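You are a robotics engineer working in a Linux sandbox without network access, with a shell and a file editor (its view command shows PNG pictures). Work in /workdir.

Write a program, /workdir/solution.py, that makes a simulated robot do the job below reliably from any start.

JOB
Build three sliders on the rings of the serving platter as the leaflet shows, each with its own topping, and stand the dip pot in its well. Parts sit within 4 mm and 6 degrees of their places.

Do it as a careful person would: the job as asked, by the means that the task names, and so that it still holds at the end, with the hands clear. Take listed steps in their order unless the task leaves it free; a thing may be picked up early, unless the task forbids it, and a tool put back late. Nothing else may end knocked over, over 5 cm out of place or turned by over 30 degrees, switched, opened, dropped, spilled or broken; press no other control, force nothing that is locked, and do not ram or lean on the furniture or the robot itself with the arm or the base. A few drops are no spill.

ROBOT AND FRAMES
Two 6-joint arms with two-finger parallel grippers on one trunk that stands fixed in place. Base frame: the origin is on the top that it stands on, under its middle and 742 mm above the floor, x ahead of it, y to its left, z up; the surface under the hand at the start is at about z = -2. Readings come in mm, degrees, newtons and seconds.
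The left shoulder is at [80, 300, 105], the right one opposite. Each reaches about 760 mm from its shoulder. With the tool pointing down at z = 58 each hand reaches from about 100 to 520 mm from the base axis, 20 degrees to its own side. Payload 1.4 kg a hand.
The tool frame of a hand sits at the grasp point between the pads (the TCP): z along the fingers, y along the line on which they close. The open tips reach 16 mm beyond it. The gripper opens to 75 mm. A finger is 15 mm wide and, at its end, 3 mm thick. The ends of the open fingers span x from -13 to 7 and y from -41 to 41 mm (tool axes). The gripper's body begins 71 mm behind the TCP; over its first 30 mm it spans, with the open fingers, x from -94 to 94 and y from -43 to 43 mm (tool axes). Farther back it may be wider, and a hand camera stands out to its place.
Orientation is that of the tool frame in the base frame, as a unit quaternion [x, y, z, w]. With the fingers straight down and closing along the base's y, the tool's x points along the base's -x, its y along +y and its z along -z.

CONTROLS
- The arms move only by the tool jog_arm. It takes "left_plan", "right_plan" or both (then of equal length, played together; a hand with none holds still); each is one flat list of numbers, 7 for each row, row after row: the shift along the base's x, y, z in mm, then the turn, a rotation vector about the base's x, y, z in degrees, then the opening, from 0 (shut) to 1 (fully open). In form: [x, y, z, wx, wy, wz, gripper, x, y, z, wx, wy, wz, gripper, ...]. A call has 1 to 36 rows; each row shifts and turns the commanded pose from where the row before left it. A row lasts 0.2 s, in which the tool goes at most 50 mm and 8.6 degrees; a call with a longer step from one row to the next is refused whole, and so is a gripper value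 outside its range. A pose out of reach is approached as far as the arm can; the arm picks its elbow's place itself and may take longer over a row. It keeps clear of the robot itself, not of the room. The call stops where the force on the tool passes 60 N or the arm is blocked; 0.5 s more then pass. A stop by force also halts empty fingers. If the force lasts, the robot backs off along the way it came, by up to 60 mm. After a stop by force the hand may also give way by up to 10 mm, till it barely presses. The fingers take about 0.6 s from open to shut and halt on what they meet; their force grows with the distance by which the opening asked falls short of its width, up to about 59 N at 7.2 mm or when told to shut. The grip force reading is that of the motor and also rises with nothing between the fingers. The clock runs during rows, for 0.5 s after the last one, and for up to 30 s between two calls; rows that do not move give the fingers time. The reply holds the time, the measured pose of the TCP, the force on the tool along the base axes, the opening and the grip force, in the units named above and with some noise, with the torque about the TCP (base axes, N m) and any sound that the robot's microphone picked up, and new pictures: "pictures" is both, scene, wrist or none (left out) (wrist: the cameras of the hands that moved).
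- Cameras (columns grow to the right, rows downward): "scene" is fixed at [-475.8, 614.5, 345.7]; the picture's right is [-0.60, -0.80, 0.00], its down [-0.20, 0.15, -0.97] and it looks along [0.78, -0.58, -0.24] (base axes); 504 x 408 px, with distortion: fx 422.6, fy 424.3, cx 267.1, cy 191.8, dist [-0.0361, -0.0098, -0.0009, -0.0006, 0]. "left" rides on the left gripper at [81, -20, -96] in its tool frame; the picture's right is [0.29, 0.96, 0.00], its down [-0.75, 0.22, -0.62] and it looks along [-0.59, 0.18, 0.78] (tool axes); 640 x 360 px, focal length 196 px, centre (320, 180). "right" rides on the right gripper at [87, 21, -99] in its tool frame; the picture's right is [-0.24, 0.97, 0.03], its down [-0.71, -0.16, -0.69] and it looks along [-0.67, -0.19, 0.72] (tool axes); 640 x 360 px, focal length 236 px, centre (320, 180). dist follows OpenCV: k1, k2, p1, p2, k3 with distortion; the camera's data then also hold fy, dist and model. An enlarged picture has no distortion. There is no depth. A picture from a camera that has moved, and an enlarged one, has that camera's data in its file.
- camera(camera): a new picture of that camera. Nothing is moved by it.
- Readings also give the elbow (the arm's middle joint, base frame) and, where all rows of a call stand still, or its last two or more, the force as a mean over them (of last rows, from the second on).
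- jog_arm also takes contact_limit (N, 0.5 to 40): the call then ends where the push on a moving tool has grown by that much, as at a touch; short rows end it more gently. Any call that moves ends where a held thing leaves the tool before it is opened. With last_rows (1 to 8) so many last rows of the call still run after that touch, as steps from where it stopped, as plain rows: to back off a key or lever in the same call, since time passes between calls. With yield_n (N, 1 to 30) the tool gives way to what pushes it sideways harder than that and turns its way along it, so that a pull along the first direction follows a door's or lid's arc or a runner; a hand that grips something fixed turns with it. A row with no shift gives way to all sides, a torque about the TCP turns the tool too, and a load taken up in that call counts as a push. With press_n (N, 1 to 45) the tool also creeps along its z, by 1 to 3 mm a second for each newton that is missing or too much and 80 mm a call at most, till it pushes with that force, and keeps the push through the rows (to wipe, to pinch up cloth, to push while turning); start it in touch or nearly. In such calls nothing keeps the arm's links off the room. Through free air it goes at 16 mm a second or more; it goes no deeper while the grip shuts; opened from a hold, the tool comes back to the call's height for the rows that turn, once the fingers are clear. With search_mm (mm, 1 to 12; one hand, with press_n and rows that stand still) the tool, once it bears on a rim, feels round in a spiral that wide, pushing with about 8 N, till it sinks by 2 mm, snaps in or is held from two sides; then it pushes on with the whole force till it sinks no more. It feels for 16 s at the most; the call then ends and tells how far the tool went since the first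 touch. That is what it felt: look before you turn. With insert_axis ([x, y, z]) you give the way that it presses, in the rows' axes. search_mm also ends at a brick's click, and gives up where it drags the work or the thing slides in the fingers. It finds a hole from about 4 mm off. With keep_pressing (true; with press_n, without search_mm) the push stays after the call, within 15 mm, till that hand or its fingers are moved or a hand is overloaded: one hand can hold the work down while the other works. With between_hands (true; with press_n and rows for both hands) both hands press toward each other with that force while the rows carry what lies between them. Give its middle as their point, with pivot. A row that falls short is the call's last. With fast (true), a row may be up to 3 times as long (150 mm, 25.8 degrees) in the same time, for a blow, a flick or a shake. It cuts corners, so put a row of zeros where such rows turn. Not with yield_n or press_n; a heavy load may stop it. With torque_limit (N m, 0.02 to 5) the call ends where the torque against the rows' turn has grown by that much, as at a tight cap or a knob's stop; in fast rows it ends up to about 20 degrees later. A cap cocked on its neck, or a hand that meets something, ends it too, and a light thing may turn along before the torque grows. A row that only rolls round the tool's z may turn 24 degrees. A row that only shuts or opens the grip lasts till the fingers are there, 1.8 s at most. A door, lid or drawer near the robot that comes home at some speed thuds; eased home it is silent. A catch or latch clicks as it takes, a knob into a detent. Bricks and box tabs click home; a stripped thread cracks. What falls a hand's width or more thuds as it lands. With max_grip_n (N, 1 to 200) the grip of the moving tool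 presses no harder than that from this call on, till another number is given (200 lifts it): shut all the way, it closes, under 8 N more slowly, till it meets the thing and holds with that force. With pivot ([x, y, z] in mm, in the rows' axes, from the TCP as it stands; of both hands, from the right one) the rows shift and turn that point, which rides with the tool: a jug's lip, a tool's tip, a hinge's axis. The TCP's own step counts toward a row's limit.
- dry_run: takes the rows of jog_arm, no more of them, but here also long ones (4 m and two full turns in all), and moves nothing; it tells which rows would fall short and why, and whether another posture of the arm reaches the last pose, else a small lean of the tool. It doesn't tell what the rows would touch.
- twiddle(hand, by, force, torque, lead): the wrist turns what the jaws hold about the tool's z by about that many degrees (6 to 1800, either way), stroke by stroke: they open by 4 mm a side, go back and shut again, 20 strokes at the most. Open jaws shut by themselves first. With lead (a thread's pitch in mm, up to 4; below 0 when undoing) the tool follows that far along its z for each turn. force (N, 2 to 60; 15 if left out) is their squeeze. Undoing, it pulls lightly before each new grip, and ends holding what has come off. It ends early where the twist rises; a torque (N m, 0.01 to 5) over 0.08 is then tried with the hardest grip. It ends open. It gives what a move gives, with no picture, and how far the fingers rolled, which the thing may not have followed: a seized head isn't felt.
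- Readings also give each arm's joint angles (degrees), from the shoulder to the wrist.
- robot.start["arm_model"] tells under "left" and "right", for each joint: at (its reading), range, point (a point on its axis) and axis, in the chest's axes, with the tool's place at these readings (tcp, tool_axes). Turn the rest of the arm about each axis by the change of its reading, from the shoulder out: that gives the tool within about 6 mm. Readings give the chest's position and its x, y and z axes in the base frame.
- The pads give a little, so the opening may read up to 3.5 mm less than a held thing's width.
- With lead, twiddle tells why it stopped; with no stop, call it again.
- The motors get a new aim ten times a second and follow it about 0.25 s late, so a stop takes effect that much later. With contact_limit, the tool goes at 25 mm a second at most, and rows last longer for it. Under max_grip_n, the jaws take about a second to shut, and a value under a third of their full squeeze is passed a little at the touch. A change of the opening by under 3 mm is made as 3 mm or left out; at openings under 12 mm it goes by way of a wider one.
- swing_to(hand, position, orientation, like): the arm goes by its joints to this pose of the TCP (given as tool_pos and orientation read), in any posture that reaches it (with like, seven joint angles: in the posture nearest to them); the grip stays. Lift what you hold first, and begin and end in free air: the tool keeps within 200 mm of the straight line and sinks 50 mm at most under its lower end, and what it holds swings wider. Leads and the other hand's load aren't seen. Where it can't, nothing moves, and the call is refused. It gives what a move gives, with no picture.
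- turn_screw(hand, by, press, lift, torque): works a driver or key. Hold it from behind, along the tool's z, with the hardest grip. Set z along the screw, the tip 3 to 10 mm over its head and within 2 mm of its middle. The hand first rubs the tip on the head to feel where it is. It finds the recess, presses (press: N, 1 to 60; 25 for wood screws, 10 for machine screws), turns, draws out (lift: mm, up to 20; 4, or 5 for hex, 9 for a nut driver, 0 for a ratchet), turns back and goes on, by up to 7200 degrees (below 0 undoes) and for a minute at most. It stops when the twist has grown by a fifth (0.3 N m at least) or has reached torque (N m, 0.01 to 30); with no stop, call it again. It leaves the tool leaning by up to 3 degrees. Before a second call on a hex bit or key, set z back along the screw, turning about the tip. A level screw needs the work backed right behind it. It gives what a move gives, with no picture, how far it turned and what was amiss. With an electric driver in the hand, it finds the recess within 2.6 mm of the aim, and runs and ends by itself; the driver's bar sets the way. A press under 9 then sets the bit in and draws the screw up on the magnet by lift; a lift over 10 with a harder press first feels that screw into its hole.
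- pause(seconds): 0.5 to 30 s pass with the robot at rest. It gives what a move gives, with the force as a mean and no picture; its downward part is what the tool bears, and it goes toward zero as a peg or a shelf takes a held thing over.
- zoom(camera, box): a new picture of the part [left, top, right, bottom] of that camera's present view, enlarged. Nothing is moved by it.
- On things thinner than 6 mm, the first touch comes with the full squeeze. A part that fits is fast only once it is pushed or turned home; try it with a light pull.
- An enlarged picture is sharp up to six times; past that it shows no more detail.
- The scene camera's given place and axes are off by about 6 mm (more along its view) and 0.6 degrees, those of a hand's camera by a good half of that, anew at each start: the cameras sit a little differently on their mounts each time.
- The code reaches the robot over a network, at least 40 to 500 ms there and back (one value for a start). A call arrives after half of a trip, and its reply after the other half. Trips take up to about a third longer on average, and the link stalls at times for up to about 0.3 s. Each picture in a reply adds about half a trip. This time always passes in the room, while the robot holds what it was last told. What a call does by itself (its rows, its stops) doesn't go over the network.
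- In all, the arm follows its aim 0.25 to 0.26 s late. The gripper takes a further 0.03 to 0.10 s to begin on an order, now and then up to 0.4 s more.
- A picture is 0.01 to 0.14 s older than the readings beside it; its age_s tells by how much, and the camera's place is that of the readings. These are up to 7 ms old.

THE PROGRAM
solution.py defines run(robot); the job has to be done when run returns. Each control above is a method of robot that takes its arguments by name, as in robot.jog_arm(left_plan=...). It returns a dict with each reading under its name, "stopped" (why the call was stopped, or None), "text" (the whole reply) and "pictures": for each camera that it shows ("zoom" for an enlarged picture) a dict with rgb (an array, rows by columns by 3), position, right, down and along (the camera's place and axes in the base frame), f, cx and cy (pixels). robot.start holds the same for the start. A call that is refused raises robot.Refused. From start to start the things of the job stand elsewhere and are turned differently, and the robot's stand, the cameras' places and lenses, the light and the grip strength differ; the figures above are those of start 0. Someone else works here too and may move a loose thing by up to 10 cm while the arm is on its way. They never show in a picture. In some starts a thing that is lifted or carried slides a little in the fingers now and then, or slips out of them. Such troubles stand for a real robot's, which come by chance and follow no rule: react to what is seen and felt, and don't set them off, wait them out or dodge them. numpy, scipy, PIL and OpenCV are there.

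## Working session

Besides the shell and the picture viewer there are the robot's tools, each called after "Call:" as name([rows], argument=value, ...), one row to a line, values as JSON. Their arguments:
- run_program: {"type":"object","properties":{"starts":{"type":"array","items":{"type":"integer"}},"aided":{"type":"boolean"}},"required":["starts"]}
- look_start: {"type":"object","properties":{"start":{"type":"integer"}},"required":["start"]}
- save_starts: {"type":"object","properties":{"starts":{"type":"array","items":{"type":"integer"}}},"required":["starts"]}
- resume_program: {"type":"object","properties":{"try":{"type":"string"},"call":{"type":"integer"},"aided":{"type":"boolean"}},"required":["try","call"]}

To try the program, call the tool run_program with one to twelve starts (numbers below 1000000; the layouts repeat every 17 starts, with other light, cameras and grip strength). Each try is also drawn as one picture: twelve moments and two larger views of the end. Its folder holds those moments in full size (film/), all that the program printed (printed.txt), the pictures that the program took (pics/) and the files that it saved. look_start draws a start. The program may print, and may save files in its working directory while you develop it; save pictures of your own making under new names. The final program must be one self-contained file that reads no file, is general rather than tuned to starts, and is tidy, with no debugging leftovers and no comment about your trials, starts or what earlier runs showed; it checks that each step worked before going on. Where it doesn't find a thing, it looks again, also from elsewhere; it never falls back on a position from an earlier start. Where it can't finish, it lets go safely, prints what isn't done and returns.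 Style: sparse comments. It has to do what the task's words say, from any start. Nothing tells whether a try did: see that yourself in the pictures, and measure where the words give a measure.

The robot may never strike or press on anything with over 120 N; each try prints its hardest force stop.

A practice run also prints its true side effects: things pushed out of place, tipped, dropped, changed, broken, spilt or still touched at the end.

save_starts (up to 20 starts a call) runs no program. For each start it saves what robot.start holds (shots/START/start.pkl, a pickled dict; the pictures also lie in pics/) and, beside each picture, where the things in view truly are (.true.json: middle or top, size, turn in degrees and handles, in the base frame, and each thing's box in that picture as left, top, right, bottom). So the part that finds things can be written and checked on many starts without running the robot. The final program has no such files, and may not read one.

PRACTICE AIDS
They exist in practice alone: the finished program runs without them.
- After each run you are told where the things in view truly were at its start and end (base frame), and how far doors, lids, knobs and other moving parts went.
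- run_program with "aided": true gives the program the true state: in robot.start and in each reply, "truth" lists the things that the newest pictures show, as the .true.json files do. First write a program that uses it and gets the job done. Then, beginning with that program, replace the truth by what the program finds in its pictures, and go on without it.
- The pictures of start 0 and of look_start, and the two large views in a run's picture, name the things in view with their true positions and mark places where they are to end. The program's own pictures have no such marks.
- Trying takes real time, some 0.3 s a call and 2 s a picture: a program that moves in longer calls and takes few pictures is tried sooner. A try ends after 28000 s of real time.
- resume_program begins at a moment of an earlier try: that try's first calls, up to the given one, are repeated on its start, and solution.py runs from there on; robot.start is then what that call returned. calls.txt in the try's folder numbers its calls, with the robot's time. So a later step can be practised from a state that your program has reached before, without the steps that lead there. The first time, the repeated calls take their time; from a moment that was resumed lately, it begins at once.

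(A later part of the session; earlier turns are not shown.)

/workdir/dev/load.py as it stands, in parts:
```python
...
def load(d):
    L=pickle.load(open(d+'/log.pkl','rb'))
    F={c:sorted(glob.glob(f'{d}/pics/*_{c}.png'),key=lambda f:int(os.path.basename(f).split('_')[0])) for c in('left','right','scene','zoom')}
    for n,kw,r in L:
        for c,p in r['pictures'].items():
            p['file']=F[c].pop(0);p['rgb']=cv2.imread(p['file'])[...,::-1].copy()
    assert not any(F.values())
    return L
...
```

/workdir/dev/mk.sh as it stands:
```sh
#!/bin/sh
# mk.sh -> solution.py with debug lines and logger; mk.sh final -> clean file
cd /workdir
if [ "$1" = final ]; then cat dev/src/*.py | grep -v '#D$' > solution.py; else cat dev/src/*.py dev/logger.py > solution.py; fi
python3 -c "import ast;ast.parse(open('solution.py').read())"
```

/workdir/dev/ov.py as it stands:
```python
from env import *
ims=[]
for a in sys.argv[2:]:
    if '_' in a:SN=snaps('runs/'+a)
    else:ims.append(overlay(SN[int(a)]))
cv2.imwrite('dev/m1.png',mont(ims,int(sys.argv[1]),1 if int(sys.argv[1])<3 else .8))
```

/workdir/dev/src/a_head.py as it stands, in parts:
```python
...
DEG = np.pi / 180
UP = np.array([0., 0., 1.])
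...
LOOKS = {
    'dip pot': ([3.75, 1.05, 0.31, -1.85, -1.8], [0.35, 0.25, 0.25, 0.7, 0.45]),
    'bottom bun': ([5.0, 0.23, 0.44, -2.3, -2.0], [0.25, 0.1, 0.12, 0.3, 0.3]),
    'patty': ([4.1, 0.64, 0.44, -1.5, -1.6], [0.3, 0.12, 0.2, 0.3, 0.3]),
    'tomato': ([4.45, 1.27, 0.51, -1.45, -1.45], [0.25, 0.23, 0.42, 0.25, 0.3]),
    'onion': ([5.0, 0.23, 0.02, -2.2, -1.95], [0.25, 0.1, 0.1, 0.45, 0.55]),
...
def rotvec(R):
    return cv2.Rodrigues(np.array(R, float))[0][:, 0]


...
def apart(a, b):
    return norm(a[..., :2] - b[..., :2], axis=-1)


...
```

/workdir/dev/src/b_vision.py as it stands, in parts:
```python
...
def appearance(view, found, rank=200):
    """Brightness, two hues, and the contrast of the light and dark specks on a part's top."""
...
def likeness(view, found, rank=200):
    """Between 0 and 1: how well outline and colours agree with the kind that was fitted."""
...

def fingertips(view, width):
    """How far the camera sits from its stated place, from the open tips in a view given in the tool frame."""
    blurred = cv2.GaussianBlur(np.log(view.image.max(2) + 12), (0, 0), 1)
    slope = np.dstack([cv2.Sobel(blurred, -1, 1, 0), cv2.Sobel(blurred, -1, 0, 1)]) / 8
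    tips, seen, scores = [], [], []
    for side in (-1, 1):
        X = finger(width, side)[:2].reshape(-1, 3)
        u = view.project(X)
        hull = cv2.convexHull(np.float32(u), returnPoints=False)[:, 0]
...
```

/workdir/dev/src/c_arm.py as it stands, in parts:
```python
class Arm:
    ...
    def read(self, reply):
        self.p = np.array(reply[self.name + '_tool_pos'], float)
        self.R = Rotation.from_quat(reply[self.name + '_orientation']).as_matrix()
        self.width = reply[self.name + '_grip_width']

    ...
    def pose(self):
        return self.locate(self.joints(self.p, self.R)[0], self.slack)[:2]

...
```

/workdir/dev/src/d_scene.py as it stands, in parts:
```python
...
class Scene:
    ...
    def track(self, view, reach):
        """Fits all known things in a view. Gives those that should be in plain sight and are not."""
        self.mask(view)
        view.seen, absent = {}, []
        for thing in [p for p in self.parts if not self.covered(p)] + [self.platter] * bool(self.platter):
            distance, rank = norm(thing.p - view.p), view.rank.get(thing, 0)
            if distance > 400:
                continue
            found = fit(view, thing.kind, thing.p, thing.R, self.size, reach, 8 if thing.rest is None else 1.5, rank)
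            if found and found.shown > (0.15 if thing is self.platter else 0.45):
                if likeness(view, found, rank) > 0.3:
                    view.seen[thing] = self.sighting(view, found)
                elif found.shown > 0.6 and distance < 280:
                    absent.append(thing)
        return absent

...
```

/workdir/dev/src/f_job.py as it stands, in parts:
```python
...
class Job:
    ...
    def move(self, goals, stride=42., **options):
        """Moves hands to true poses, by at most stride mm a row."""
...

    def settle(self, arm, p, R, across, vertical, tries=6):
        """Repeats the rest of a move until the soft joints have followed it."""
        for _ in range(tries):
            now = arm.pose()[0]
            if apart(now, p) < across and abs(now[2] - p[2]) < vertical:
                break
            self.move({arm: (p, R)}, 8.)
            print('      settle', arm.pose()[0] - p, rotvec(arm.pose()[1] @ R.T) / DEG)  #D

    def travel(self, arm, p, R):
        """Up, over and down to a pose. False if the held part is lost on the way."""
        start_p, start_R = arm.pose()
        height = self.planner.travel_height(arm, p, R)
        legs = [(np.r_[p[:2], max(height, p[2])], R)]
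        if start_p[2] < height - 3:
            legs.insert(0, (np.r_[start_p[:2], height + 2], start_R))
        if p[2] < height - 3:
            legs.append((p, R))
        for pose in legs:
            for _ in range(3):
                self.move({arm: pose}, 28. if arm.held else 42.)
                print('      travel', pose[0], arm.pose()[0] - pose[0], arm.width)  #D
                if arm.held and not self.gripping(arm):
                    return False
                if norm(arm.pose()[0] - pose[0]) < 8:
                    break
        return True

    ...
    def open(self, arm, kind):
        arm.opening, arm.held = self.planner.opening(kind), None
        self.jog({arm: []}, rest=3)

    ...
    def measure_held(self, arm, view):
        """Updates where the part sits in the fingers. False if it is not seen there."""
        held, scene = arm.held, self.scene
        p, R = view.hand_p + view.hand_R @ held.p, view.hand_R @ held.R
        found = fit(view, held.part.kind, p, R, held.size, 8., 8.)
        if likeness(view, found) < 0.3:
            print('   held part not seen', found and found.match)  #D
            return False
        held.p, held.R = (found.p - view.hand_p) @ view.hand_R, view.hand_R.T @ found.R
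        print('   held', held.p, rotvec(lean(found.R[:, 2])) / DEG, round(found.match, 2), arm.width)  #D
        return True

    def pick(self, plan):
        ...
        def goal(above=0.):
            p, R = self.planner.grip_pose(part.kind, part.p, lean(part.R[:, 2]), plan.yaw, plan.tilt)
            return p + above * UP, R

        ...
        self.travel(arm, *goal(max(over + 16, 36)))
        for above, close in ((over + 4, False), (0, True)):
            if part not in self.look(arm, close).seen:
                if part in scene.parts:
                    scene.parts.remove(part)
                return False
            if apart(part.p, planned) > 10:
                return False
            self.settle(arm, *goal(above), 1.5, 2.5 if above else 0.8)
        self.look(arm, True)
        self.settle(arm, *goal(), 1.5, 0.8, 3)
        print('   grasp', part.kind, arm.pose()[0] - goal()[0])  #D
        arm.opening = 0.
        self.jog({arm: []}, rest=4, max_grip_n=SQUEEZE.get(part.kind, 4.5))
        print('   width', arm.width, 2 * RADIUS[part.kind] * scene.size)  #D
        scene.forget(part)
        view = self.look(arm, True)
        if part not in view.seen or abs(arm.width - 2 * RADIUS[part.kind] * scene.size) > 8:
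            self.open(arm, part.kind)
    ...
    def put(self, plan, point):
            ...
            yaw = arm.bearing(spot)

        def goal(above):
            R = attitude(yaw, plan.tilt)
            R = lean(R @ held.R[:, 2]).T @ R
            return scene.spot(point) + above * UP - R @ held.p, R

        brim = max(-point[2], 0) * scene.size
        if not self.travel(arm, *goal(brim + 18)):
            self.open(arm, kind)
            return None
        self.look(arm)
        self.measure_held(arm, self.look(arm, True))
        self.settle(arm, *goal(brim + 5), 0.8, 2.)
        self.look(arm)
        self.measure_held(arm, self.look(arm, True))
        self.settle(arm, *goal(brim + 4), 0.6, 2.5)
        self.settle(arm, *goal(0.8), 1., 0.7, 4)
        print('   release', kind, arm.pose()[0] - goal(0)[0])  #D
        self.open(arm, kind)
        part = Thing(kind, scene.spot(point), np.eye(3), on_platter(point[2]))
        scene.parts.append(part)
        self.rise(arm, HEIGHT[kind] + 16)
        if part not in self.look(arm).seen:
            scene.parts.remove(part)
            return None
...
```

```bash
cd /workdir/dev/src && python3 - <<'E'
s=open('b_vision.py').read()
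s=s.replace("def fingertips(","""def confirmed(view, found, rank=200):
    \"\"\"Whether a thing is where it was expected. Unlike likeness(), this puts up with shadow and glare.\"\"\"
    if found is None or found.match < 0.55:
        return False
    if found.kind == 'platter' or (found.match > 0.85 and found.shown > 0.6):
        return True
    seen = appearance(view, found, rank)
    mean, spread = LOOKS[found.kind]
    return seen is not None and norm(((seen - mean) / spread)[1:3]) < 4


def fingertips(""")
open('b_vision.py','w').write(s)
s=open('d_scene.py').read()
s=s.replace("if likeness(view, found, rank) > 0.3:","if confirmed(view, found, rank):")
open('d_scene.py','w').write(s)
s=open('f_job.py').read()
s=s.replace("if likeness(view, found) < 0.3:","if not confirmed(view, found):")
a=s.index("    def settle");b=s.index("    def travel")
s=s[:a]+'''    def lower(self, arm, p, R, across, short, tries=4):
        """Goes down to a pose in shrinking steps. Never back up: the joints' friction makes that inexact."""
        for _ in range(tries):
            now = arm.pose()[0]
            gap = now[2] - p[2]
            if apart(now, p) < across and gap < short:
                break
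            self.move({arm: (p + (gap if gap < short else 3.5 * (gap > 8)) * UP, R)}, 8.)
            print('      lower', arm.pose()[0] - p, rotvec(arm.pose()[1] @ R.T) / DEG)  #D

'''+s[b:]
s=s.replace("self.settle(arm, *goal(above), 1.5, 2.5 if above else 0.8)","self.lower(arm, *goal(above), 2., 5. if above else 0.8)")
s=s.replace("self.settle(arm, *goal(), 1.5, 0.8, 3)","self.lower(arm, *goal(), 2., 0.8, 2)")
s=s.replace("self.settle(arm, *goal(brim + 5), 0.8, 2.)","self.lower(arm, *goal(brim + 5), 2., 5.)")
s=s.replace("self.settle(arm, *goal(brim + 4), 0.6, 2.5)","self.lower(arm, *goal(brim + 3), 0.6 if brim else 1., 2., 6)")
s=s.replace("self.settle(arm, *goal(0.8), 1., 0.7, 4)","self.lower(arm, *goal(0.3), 1.5, 1.2, 3)")
s=s.replace("goal(brim + 18)","goal(brim + 20)")
open('f_job.py','w').write(s)
E
cd /workdir; dev/mk.sh; cat > dev/ev.py <<'E'
import sys,pickle,numpy as np,re,glob
np.set_printoptions(precision=1,suppress=True,linewidth=200)
for d in sys.argv[1:]:
    o=open(d+'/out.txt').read();L=pickle.load(open(d+'/log.pkl','rb'))
    c=lambda w:o.count(w)
    print(d.split('/')[-1],'|',o.strip().split('\n')[-1][:70],'| plans',c('PLAN'),'stock',c('stock'),'moved',c('moved'),'found',c('found '),'shift',c('shifted'),'!!',c('!!'),'notseen',c('not seen'),'t',[r['time'] for _,_,r in L if 'time' in r][-1])
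    T=None
    for n,kw,r in L:
        if r['pictures'] and r.get('truth') and any(t['name'].startswith('serv') for t in r['truth']):T=r['truth']
    if not T:continue
    P=[t for t in T if t['name'].startswith('serv')][0];s=P['size'][0]/300;a=np.radians(P['yaw']);R=np.array([[np.cos(a),-np.sin(a)],[np.sin(a),np.cos(a)]])
    G=np.array([[-97,-32],[0,-32],[97,-32],[48.4,44]])*s;out=[[],[],[],[]]
    for t in sorted([t for t in T if 'centre' in t],key=lambda t:t['centre'][2]):
        if t['name'].split()[-1] in('bun','patty','slice','pot'):
            e=np.linalg.norm((np.array(t['centre'][:2])-P['centre'][:2])@R-G,axis=1)
            if e.min()<30:out[e.argmin()].append(f"{t['name'][:3]} {e.min():.1f}"+(f"/{t['tilt']}°" if t['tilt'] else ''))
    print('     ',' | '.join(' '.join(x) for x in out))
E
```

```text
(no output)
```

Call:
run_program(starts=[0], aided=true)

```text
start 0: the program ran to its end; ended at 181 s after 131 calls; force stops 0; side effects: sb heel0 broken; the hand isn't clear of sb heel0; picture: runs/012_start0/film.png
truly, at the start (base frame, mm): serving platter middle [270.0, 80.0, 6.0], turned -17.0 degrees; bottom bun middle [213.0, 454.0, 9.0], turned -145.0 degrees; fried patty middle [320.0, 460.0, 8.0], turned -84.0 degrees; tomato slice middle [270.0, -280.0, 6.0], turned 22.0 degrees; sesame top bun middle [423.0, 320.0, 14.0], turned 149.0 degrees; bottom bun middle [204.0, 366.0, 9.0], turned 16.0 degrees; fried patty middle [328.0, 382.0, 8.0], turned -34.0 degrees; onion slice middle [308.0, -369.0, 6.0], turned -29.0 degrees; sesame top bun middle [375.0, -274.0, 14.0], turned -150.0 degrees; bottom bun middle [253.0, 291.0, 9.0], turned 72.0 degrees; fried patty middle [336.0, 304.0, 8.0], turned 16.0 degrees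; pineapple slice middle [278.0, -215.0, 6.0], turned 21.0 degrees; sesame top bun middle [390.0, -349.0, 14.0], turned -59.0 degrees; dip pot middle [386.0, -179.0, 18.0], turned -52.0 degrees; cream tray middle [376.0, -276.0, 3.0], turned -79.0 degrees; white tray middle [314.0, 381.0, 3.0], turned -84.0 degrees
truly, at the end (base frame, mm): serving platter middle [270.0, 80.0, 6.0], turned -17.0 degrees; bottom bun middle [212.0, 458.0, 9.0], turned -144.0 degrees; fried patty middle [320.0, 460.0, 8.0], turned -84.0 degrees; tomato slice middle [270.0, -280.0, 6.0], turned 22.0 degrees; sesame top bun middle [423.0, 320.0, 14.0], turned 149.0 degrees; bottom bun middle [204.0, 366.0, 9.0], turned 16.0 degrees; fried patty middle [328.0, 382.0, 8.0], turned -34.0 degrees; onion slice middle [308.0, -369.0, 6.0], turned -29.0 degrees; sesame top bun middle [375.0, -274.0, 14.0], turned -150.0 degrees; bottom bun middle [253.0, 291.0, 9.0], turned 72.0 degrees; fried patty middle [336.0, 304.0, 8.0], turned 16.0 degrees; pineapple slice middle [278.0, -215.0, 6.0], turned 21.0 degrees; sesame top bun middle [390.0, -349.0, 14.0], turned -59.0 degrees; dip pot middle [325.0, 107.0, 26.0], turned -16.0 degrees; white tray middle [314.0, 380.0, 3.0], turned -84.0 degrees; napkin middle [279.0, 643.0, 23.0], its own corners [[311.0, 692.0, -2.0], [154.0, 647.0, 6.0], [318.0, 577.0, 34.0], [405.0, 612.0, 0.0]], 21% lying open
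'] [0. 0. 0.] 0.9406
Not done: the bottom bun does not come to lie in its place
```

```bash
cd /workdir; python3 dev/ev.py runs/012_start0; grep -v -e travel -e lower -e tips runs/012_start0/out.txt | grep -v "look.*absent \[\]" | cut -c1-150 | head -150
```

```text
012_start0 | Not done: the bottom bun does not come to lie in its place | plans 9 stock 1 moved 0 found 0 shift 6 !! 0 notseen 0 t 180.6
       |  |  | dip 1.0
platter evidence [410. 666.]
stock [] [0.7 3.7 0.9] 0.93437991354084
PLAN dip pot 3 right [ 385.  -181.2    4.3] tilt 20 turn 0 cost 2.0 None
   grasp dip pot [-0.7  1.  -0. ]
   width 47.0 48.65859871905104
   held [ 6.8  0.2 32.3] 0.9895
   held [ 7.2  0.  32.9] [-0.5  0.9 -0. ] 0.98 47.0
   held [ 7.4  0.4 31.8] [ 1.2 -0.4  0. ] 0.86 47.0
   held [ 7.   0.3 33.1] [-0.4  0.9  0. ] 0.95 47.0
   release dip pot [0.8 0.7 1. ]
   placed dip pot [-0.5  1.   0. ]
PLAN bottom bun 2 left [213.  451.2   4.9] tilt 0 turn 10 cost 0.0 None
   grasp bottom bun [-1.1 -1.3 -0.6]
   width 42.5 54.558688425207805
PLAN bottom bun 2 left [215.4 449.8   4.2] tilt 0 turn 10 cost 0.0 None
   grasp bottom bun [ 0.2 -0.6 -0.3]
   width 42.5 54.54548967149186
PLAN bottom bun 2 left [217.2 448.5   4.1] tilt 0 turn 10 cost 0.0 None
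   shifted bottom bun [-2.3  5.4 -4. ] 180.52865185164654
   grasp bottom bun [-0.6  0.3 -0.1]
   width 40.3 54.54792631577801
PLAN bottom bun 2 left [216.7 449.6   4. ] tilt 0 turn 10 cost 0.0 None
   shifted bottom bun [-2.   4.1 -2.9] 179.41073388265136
   grasp bottom bun [-0.5 -0.1 -0.1]
   width 41.1 54.55266234109423
PLAN bottom bun 2 left [215.2 449.5   3.9] tilt 0 turn 10 cost 0.0 None
   shifted bottom bun [-1.5  5.3 -3.2] 180.24134885240605
   grasp bottom bun [ 0.1 -0.1 -0.2]
   width 39.2 54.55401441883151
PLAN bottom bun 2 left [215.8 451.7   3.8] tilt 0 turn 10 cost 0.0 None
   shifted bottom bun [-1.6  3.6 -3.4] 178.99260779901246
   grasp bottom bun [ 0.1  0.2 -0.4]
   width 39.6 54.549383760738095
   look 44 True [] absent ['bottom bun'] [0. 0. 0.] 0.9405
PLAN bottom bun 2 left [213.2 458.2   3.6] tilt 0 turn 0 cost 0.0 None
   shifted bottom bun [ 0.2  0.6 -5.2] 149.63163411860472
   grasp bottom bun [-0.3 -1.6  0.1]
   width 38.9 54.55181598053496
   look 48 True [] absent ['bottom bun'] [0. 0. 0.] 0.9405
PLAN bottom bun 2 left [213.9 460.7   3.5] tilt 0 turn 0 cost 0.0 None
   shifted bottom bun [ 0.4  0.5 -5. ] 149.70759869337493
   grasp bottom bun [-0.4 -1.3  0.5]
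   width 38.9 54.554525477897364
   look 52 True [] absent ['bottom bun'] [0. 0. 0.] 0.9406
Not done: the bottom bun does not come to lie in its place
```

```bash
cd /workdir && python3 - <<'E'
import pickle
L=pickle.load(open('runs/012_start0/log.pkl','rb'))
for i,(n,kw,r) in enumerate(L[:75]):
    if i>38 and 'time' in r:print(i,r['time'],{k:(v if 'plan' not in k else (len(v)//7,round(v[-1],2))) for k,v in kw.items()},r['left_grip_width'],r['left_gripper_force'],r['left_ft_force'])
    for t in r.get('truth',[]) if r['pictures'] and i>38 else []:
        if t['name']=='bottom bun' and t['centre'][1]>430:print('   ',i,t)
    if i in(38,39,40):print([t for t in r.get('truth',[]) if t['name']=='dip pot'])
E
grep -n look runs/012_start0/out.txt | sed -n 9,20p; python3 dev/ov.py 2 012_start0 22 23 24 25 27 28
```

```text
[{'name': 'dip pot', 'centre': [325.0, 107.0, 26.0], 'size': [48.0, 47.0, 33.0], 'yaw': -16.0, 'tilt': 0, 'foot_top_z': [9.0, 42.0]}]
    39 {'name': 'bottom bun', 'centre': [213.0, 454.0, 9.0], 'size': [54.0, 54.0, 15.0], 'yaw': -145.0, 'tilt': 0, 'foot_top_z': [1.0, 16.0]}
[{'name': 'dip pot', 'centre': [325.0, 107.0, 26.0], 'size': [48.0, 47.0, 33.0], 'yaw': -16.0, 'tilt': 0, 'foot_top_z': [9.0, 42.0]}]
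40 77.2 {'left_plan': (5, 0.89)} 67.0 0.1 [0.3, -0.5, 1.2]
[{'name': 'dip pot', 'centre': [325.0, 107.0, 26.0], 'size': [48.0, 47.0, 33.0], 'yaw': -16.0, 'tilt': 0, 'foot_top_z': [9.0, 42.0]}]
    41 {'name': 'bottom bun', 'centre': [213.0, 454.0, 9.0], 'size': [54.0, 54.0, 15.0], 'yaw': -145.0, 'tilt': 0, 'foot_top_z': [1.0, 16.0]}
42 79.2 {'left_plan': (5, 0.89)} 67.0 0.2 [-0.5, -0.6, 1.0]
43 80.3 {'left_plan': (2, 0.89)} 67.0 0.0 [-0.2, 0.0, 0.6]
    44 {'name': 'bottom bun', 'centre': [213.0, 454.0, 9.0], 'size': [54.0, 54.0, 15.0], 'yaw': -145.0, 'tilt': 0, 'foot_top_z': [1.0, 16.0]}
45 83.3 {'left_plan': (4, 0.0), 'max_grip_n': 4.5} 42.5 4.4 [-1.4, -2.3, 0.1]
    46 {'name': 'bottom bun', 'centre': [212.0, 455.0, 9.0], 'size': [54.0, 54.0, 15.0], 'yaw': -145.0, 'tilt': 0, 'foot_top_z': [1.0, 16.0]}
47 85.2 {'left_plan': (3, 0.89)} 66.2 0.0 [1.9, 0.8, 0.0]
48 86.5 {'left_plan': (2, 0.89)} 66.2 0.2 [-0.9, -0.4, -1.3]
49 87.6 {'left_plan': (2, 0.89)} 66.2 0.1 [0.0, 0.3, -1.6]
    50 {'name': 'bottom bun', 'centre': [212.0, 455.0, 9.0], 'size': [54.0, 54.0, 15.0], 'yaw': -145.0, 'tilt': 0, 'foot_top_z': [1.0, 16.0]}
51 89.7 {'left_plan': (5, 0.89)} 66.2 0.0 [1.6, 0.8, 2.0]
52 90.7 {'left_plan': (2, 0.89)} 66.2 0.1 [0.6, 0.9, 1.3]
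    53 {'name': 'bottom bun', 'centre': [212.0, 455.0, 9.0], 'size': [54.0, 54.0, 15.0], 'yaw': -145.0, 'tilt': 0, 'foot_top_z': [1.0, 16.0]}
54 92.4 {'left_plan': (3, 0.89)} 66.2 0.1 [-0.3, -0.7, 0.3]
55 93.5 {'left_plan': (2, 0.89)} 66.2 0.2 [1.3, 1.2, 0.0]
    56 {'name': 'bottom bun', 'centre': [212.0, 455.0, 9.0], 'size': [54.0, 54.0, 15.0], 'yaw': -145.0, 'tilt': 0, 'foot_top_z': [1.0, 16.0]}
57 96.4 {'left_plan': (4, 0.0), 'max_grip_n': 4.5} 42.5 12.0 [0.5, -0.3, 0.6]
    58 {'name': 'bottom bun', 'centre': [214.0, 455.0, 9.0], 'size': [54.0, 54.0, 15.0], 'yaw': -143.0, 'tilt': 0, 'foot_top_z': [1.0, 16.0]}
59 98.2 {'left_plan': (3, 0.89)} 66.6 0.0 [-0.2, 0.3, 0.2]
60 99.5 {'left_plan': (2, 0.89)} 66.6 0.1 [0.1, 1.1, -1.1]
61 100.6 {'left_plan': (2, 0.89)} 66.6 0.1 [0.2, 0.2, -2.2]
    62 {'name': 'bottom bun', 'centre': [214.0, 455.0, 9.0], 'size': [54.0, 54.0, 15.0], 'yaw': -143.0, 'tilt': 0, 'foot_top_z': [1.0, 16.0]}
63 102.7 {'left_plan': (5, 0.89)} 66.6 0.1 [0.3, -0.3, 1.0]
64 103.8 {'left_plan': (2, 0.89)} 66.6 0.0 [0.0, 0.6, 1.3]
    65 {'name': 'bottom bun', 'centre': [214.0, 455.0, 9.0], 'size': [54.0, 54.0, 15.0], 'yaw': -143.0, 'tilt': 0, 'foot_top_z': [1.0, 16.0]}
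66 105.5 {'left_plan': (3, 0.89)} 66.6 0.1 [-0.1, 0.7, 2.2]
67 106.5 {'left_plan': (2, 0.89)} 66.6 0.2 [-0.7, 1.1, 0.7]
    68 {'name': 'bottom bun', 'centre': [214.0, 455.0, 9.0], 'size': [54.0, 54.0, 15.0], 'yaw': -143.0, 'tilt': 0, 'foot_top_z': [1.0, 16.0]}
69 110.1 {'left_plan': (4, 0.0), 'max_grip_n': 4.5} 40.3 3.9 [1.7, 0.9, 4.6]
    70 {'name': 'bottom bun', 'centre': [214.0, 456.0, 9.0], 'size': [54.0, 54.0, 15.0], 'yaw': -142.0, 'tilt': 0, 'foot_top_z': [1.0, 16.0]}
71 111.9 {'left_plan': (3, 0.89)} 66.2 0.1 [-2.2, -0.9, -0.7]
72 113.2 {'left_plan': (2, 0.89)} 66.2 0.1 [0.7, 0.5, -2.0]
73 114.3 {'left_plan': (2, 0.89)} 66.2 0.0 [-0.2, 0.0, -1.4]
    74 {'name': 'bottom bun', 'centre': [214.0, 456.0, 9.0], 'size': [54.0, 54.0, 15.0], 'yaw': -142.0, 'tilt': 0, 'foot_top_z': [1.0, 16.0]}
29:   look 19 True ['pat', 'pla'] absent [] [-0.2  0.3 -0.2] 0.9406
35:   look 20 False ['pat', 'bot', 'bot', 'top', 'dip', 'pla'] absent [] [-0.7  0.1 -0.3] 0.9404
40:   look 21 False ['bot', 'bot', 'pat', 'pat'] absent [] [ 0.1 -0.3 -0.1] 0.9403
42:   look 22 True ['bot'] absent [] [0.2 0.3 0.1] 0.9403
45:   look 23 True ['bot'] absent [] [-0.  -0.1  0.1] 0.9407
48:   look 24 True ['bot'] absent [] [-0. -0.  0.] 0.9408
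52:   look 25 False ['bot', 'bot', 'pat', 'pat'] absent [] [ 0.   0.2 -0.4] 0.94
55:   look 26 True ['bot'] absent [] [ 0.4 -0.7  0.1] 0.94
58:   look 27 True ['bot'] absent [] [ 0.2 -0.4  0.2] 0.9404
61:   look 28 True ['bot'] absent [] [-0.  0. -0.] 0.9404
66:   look 29 False ['bot', 'pat', 'pat', 'bot'] absent [] [-0.3  0.3 -0.3] 0.9401
69:   look 30 True ['bot'] absent [] [-0.1  0.1  0.2] 0.9402
```

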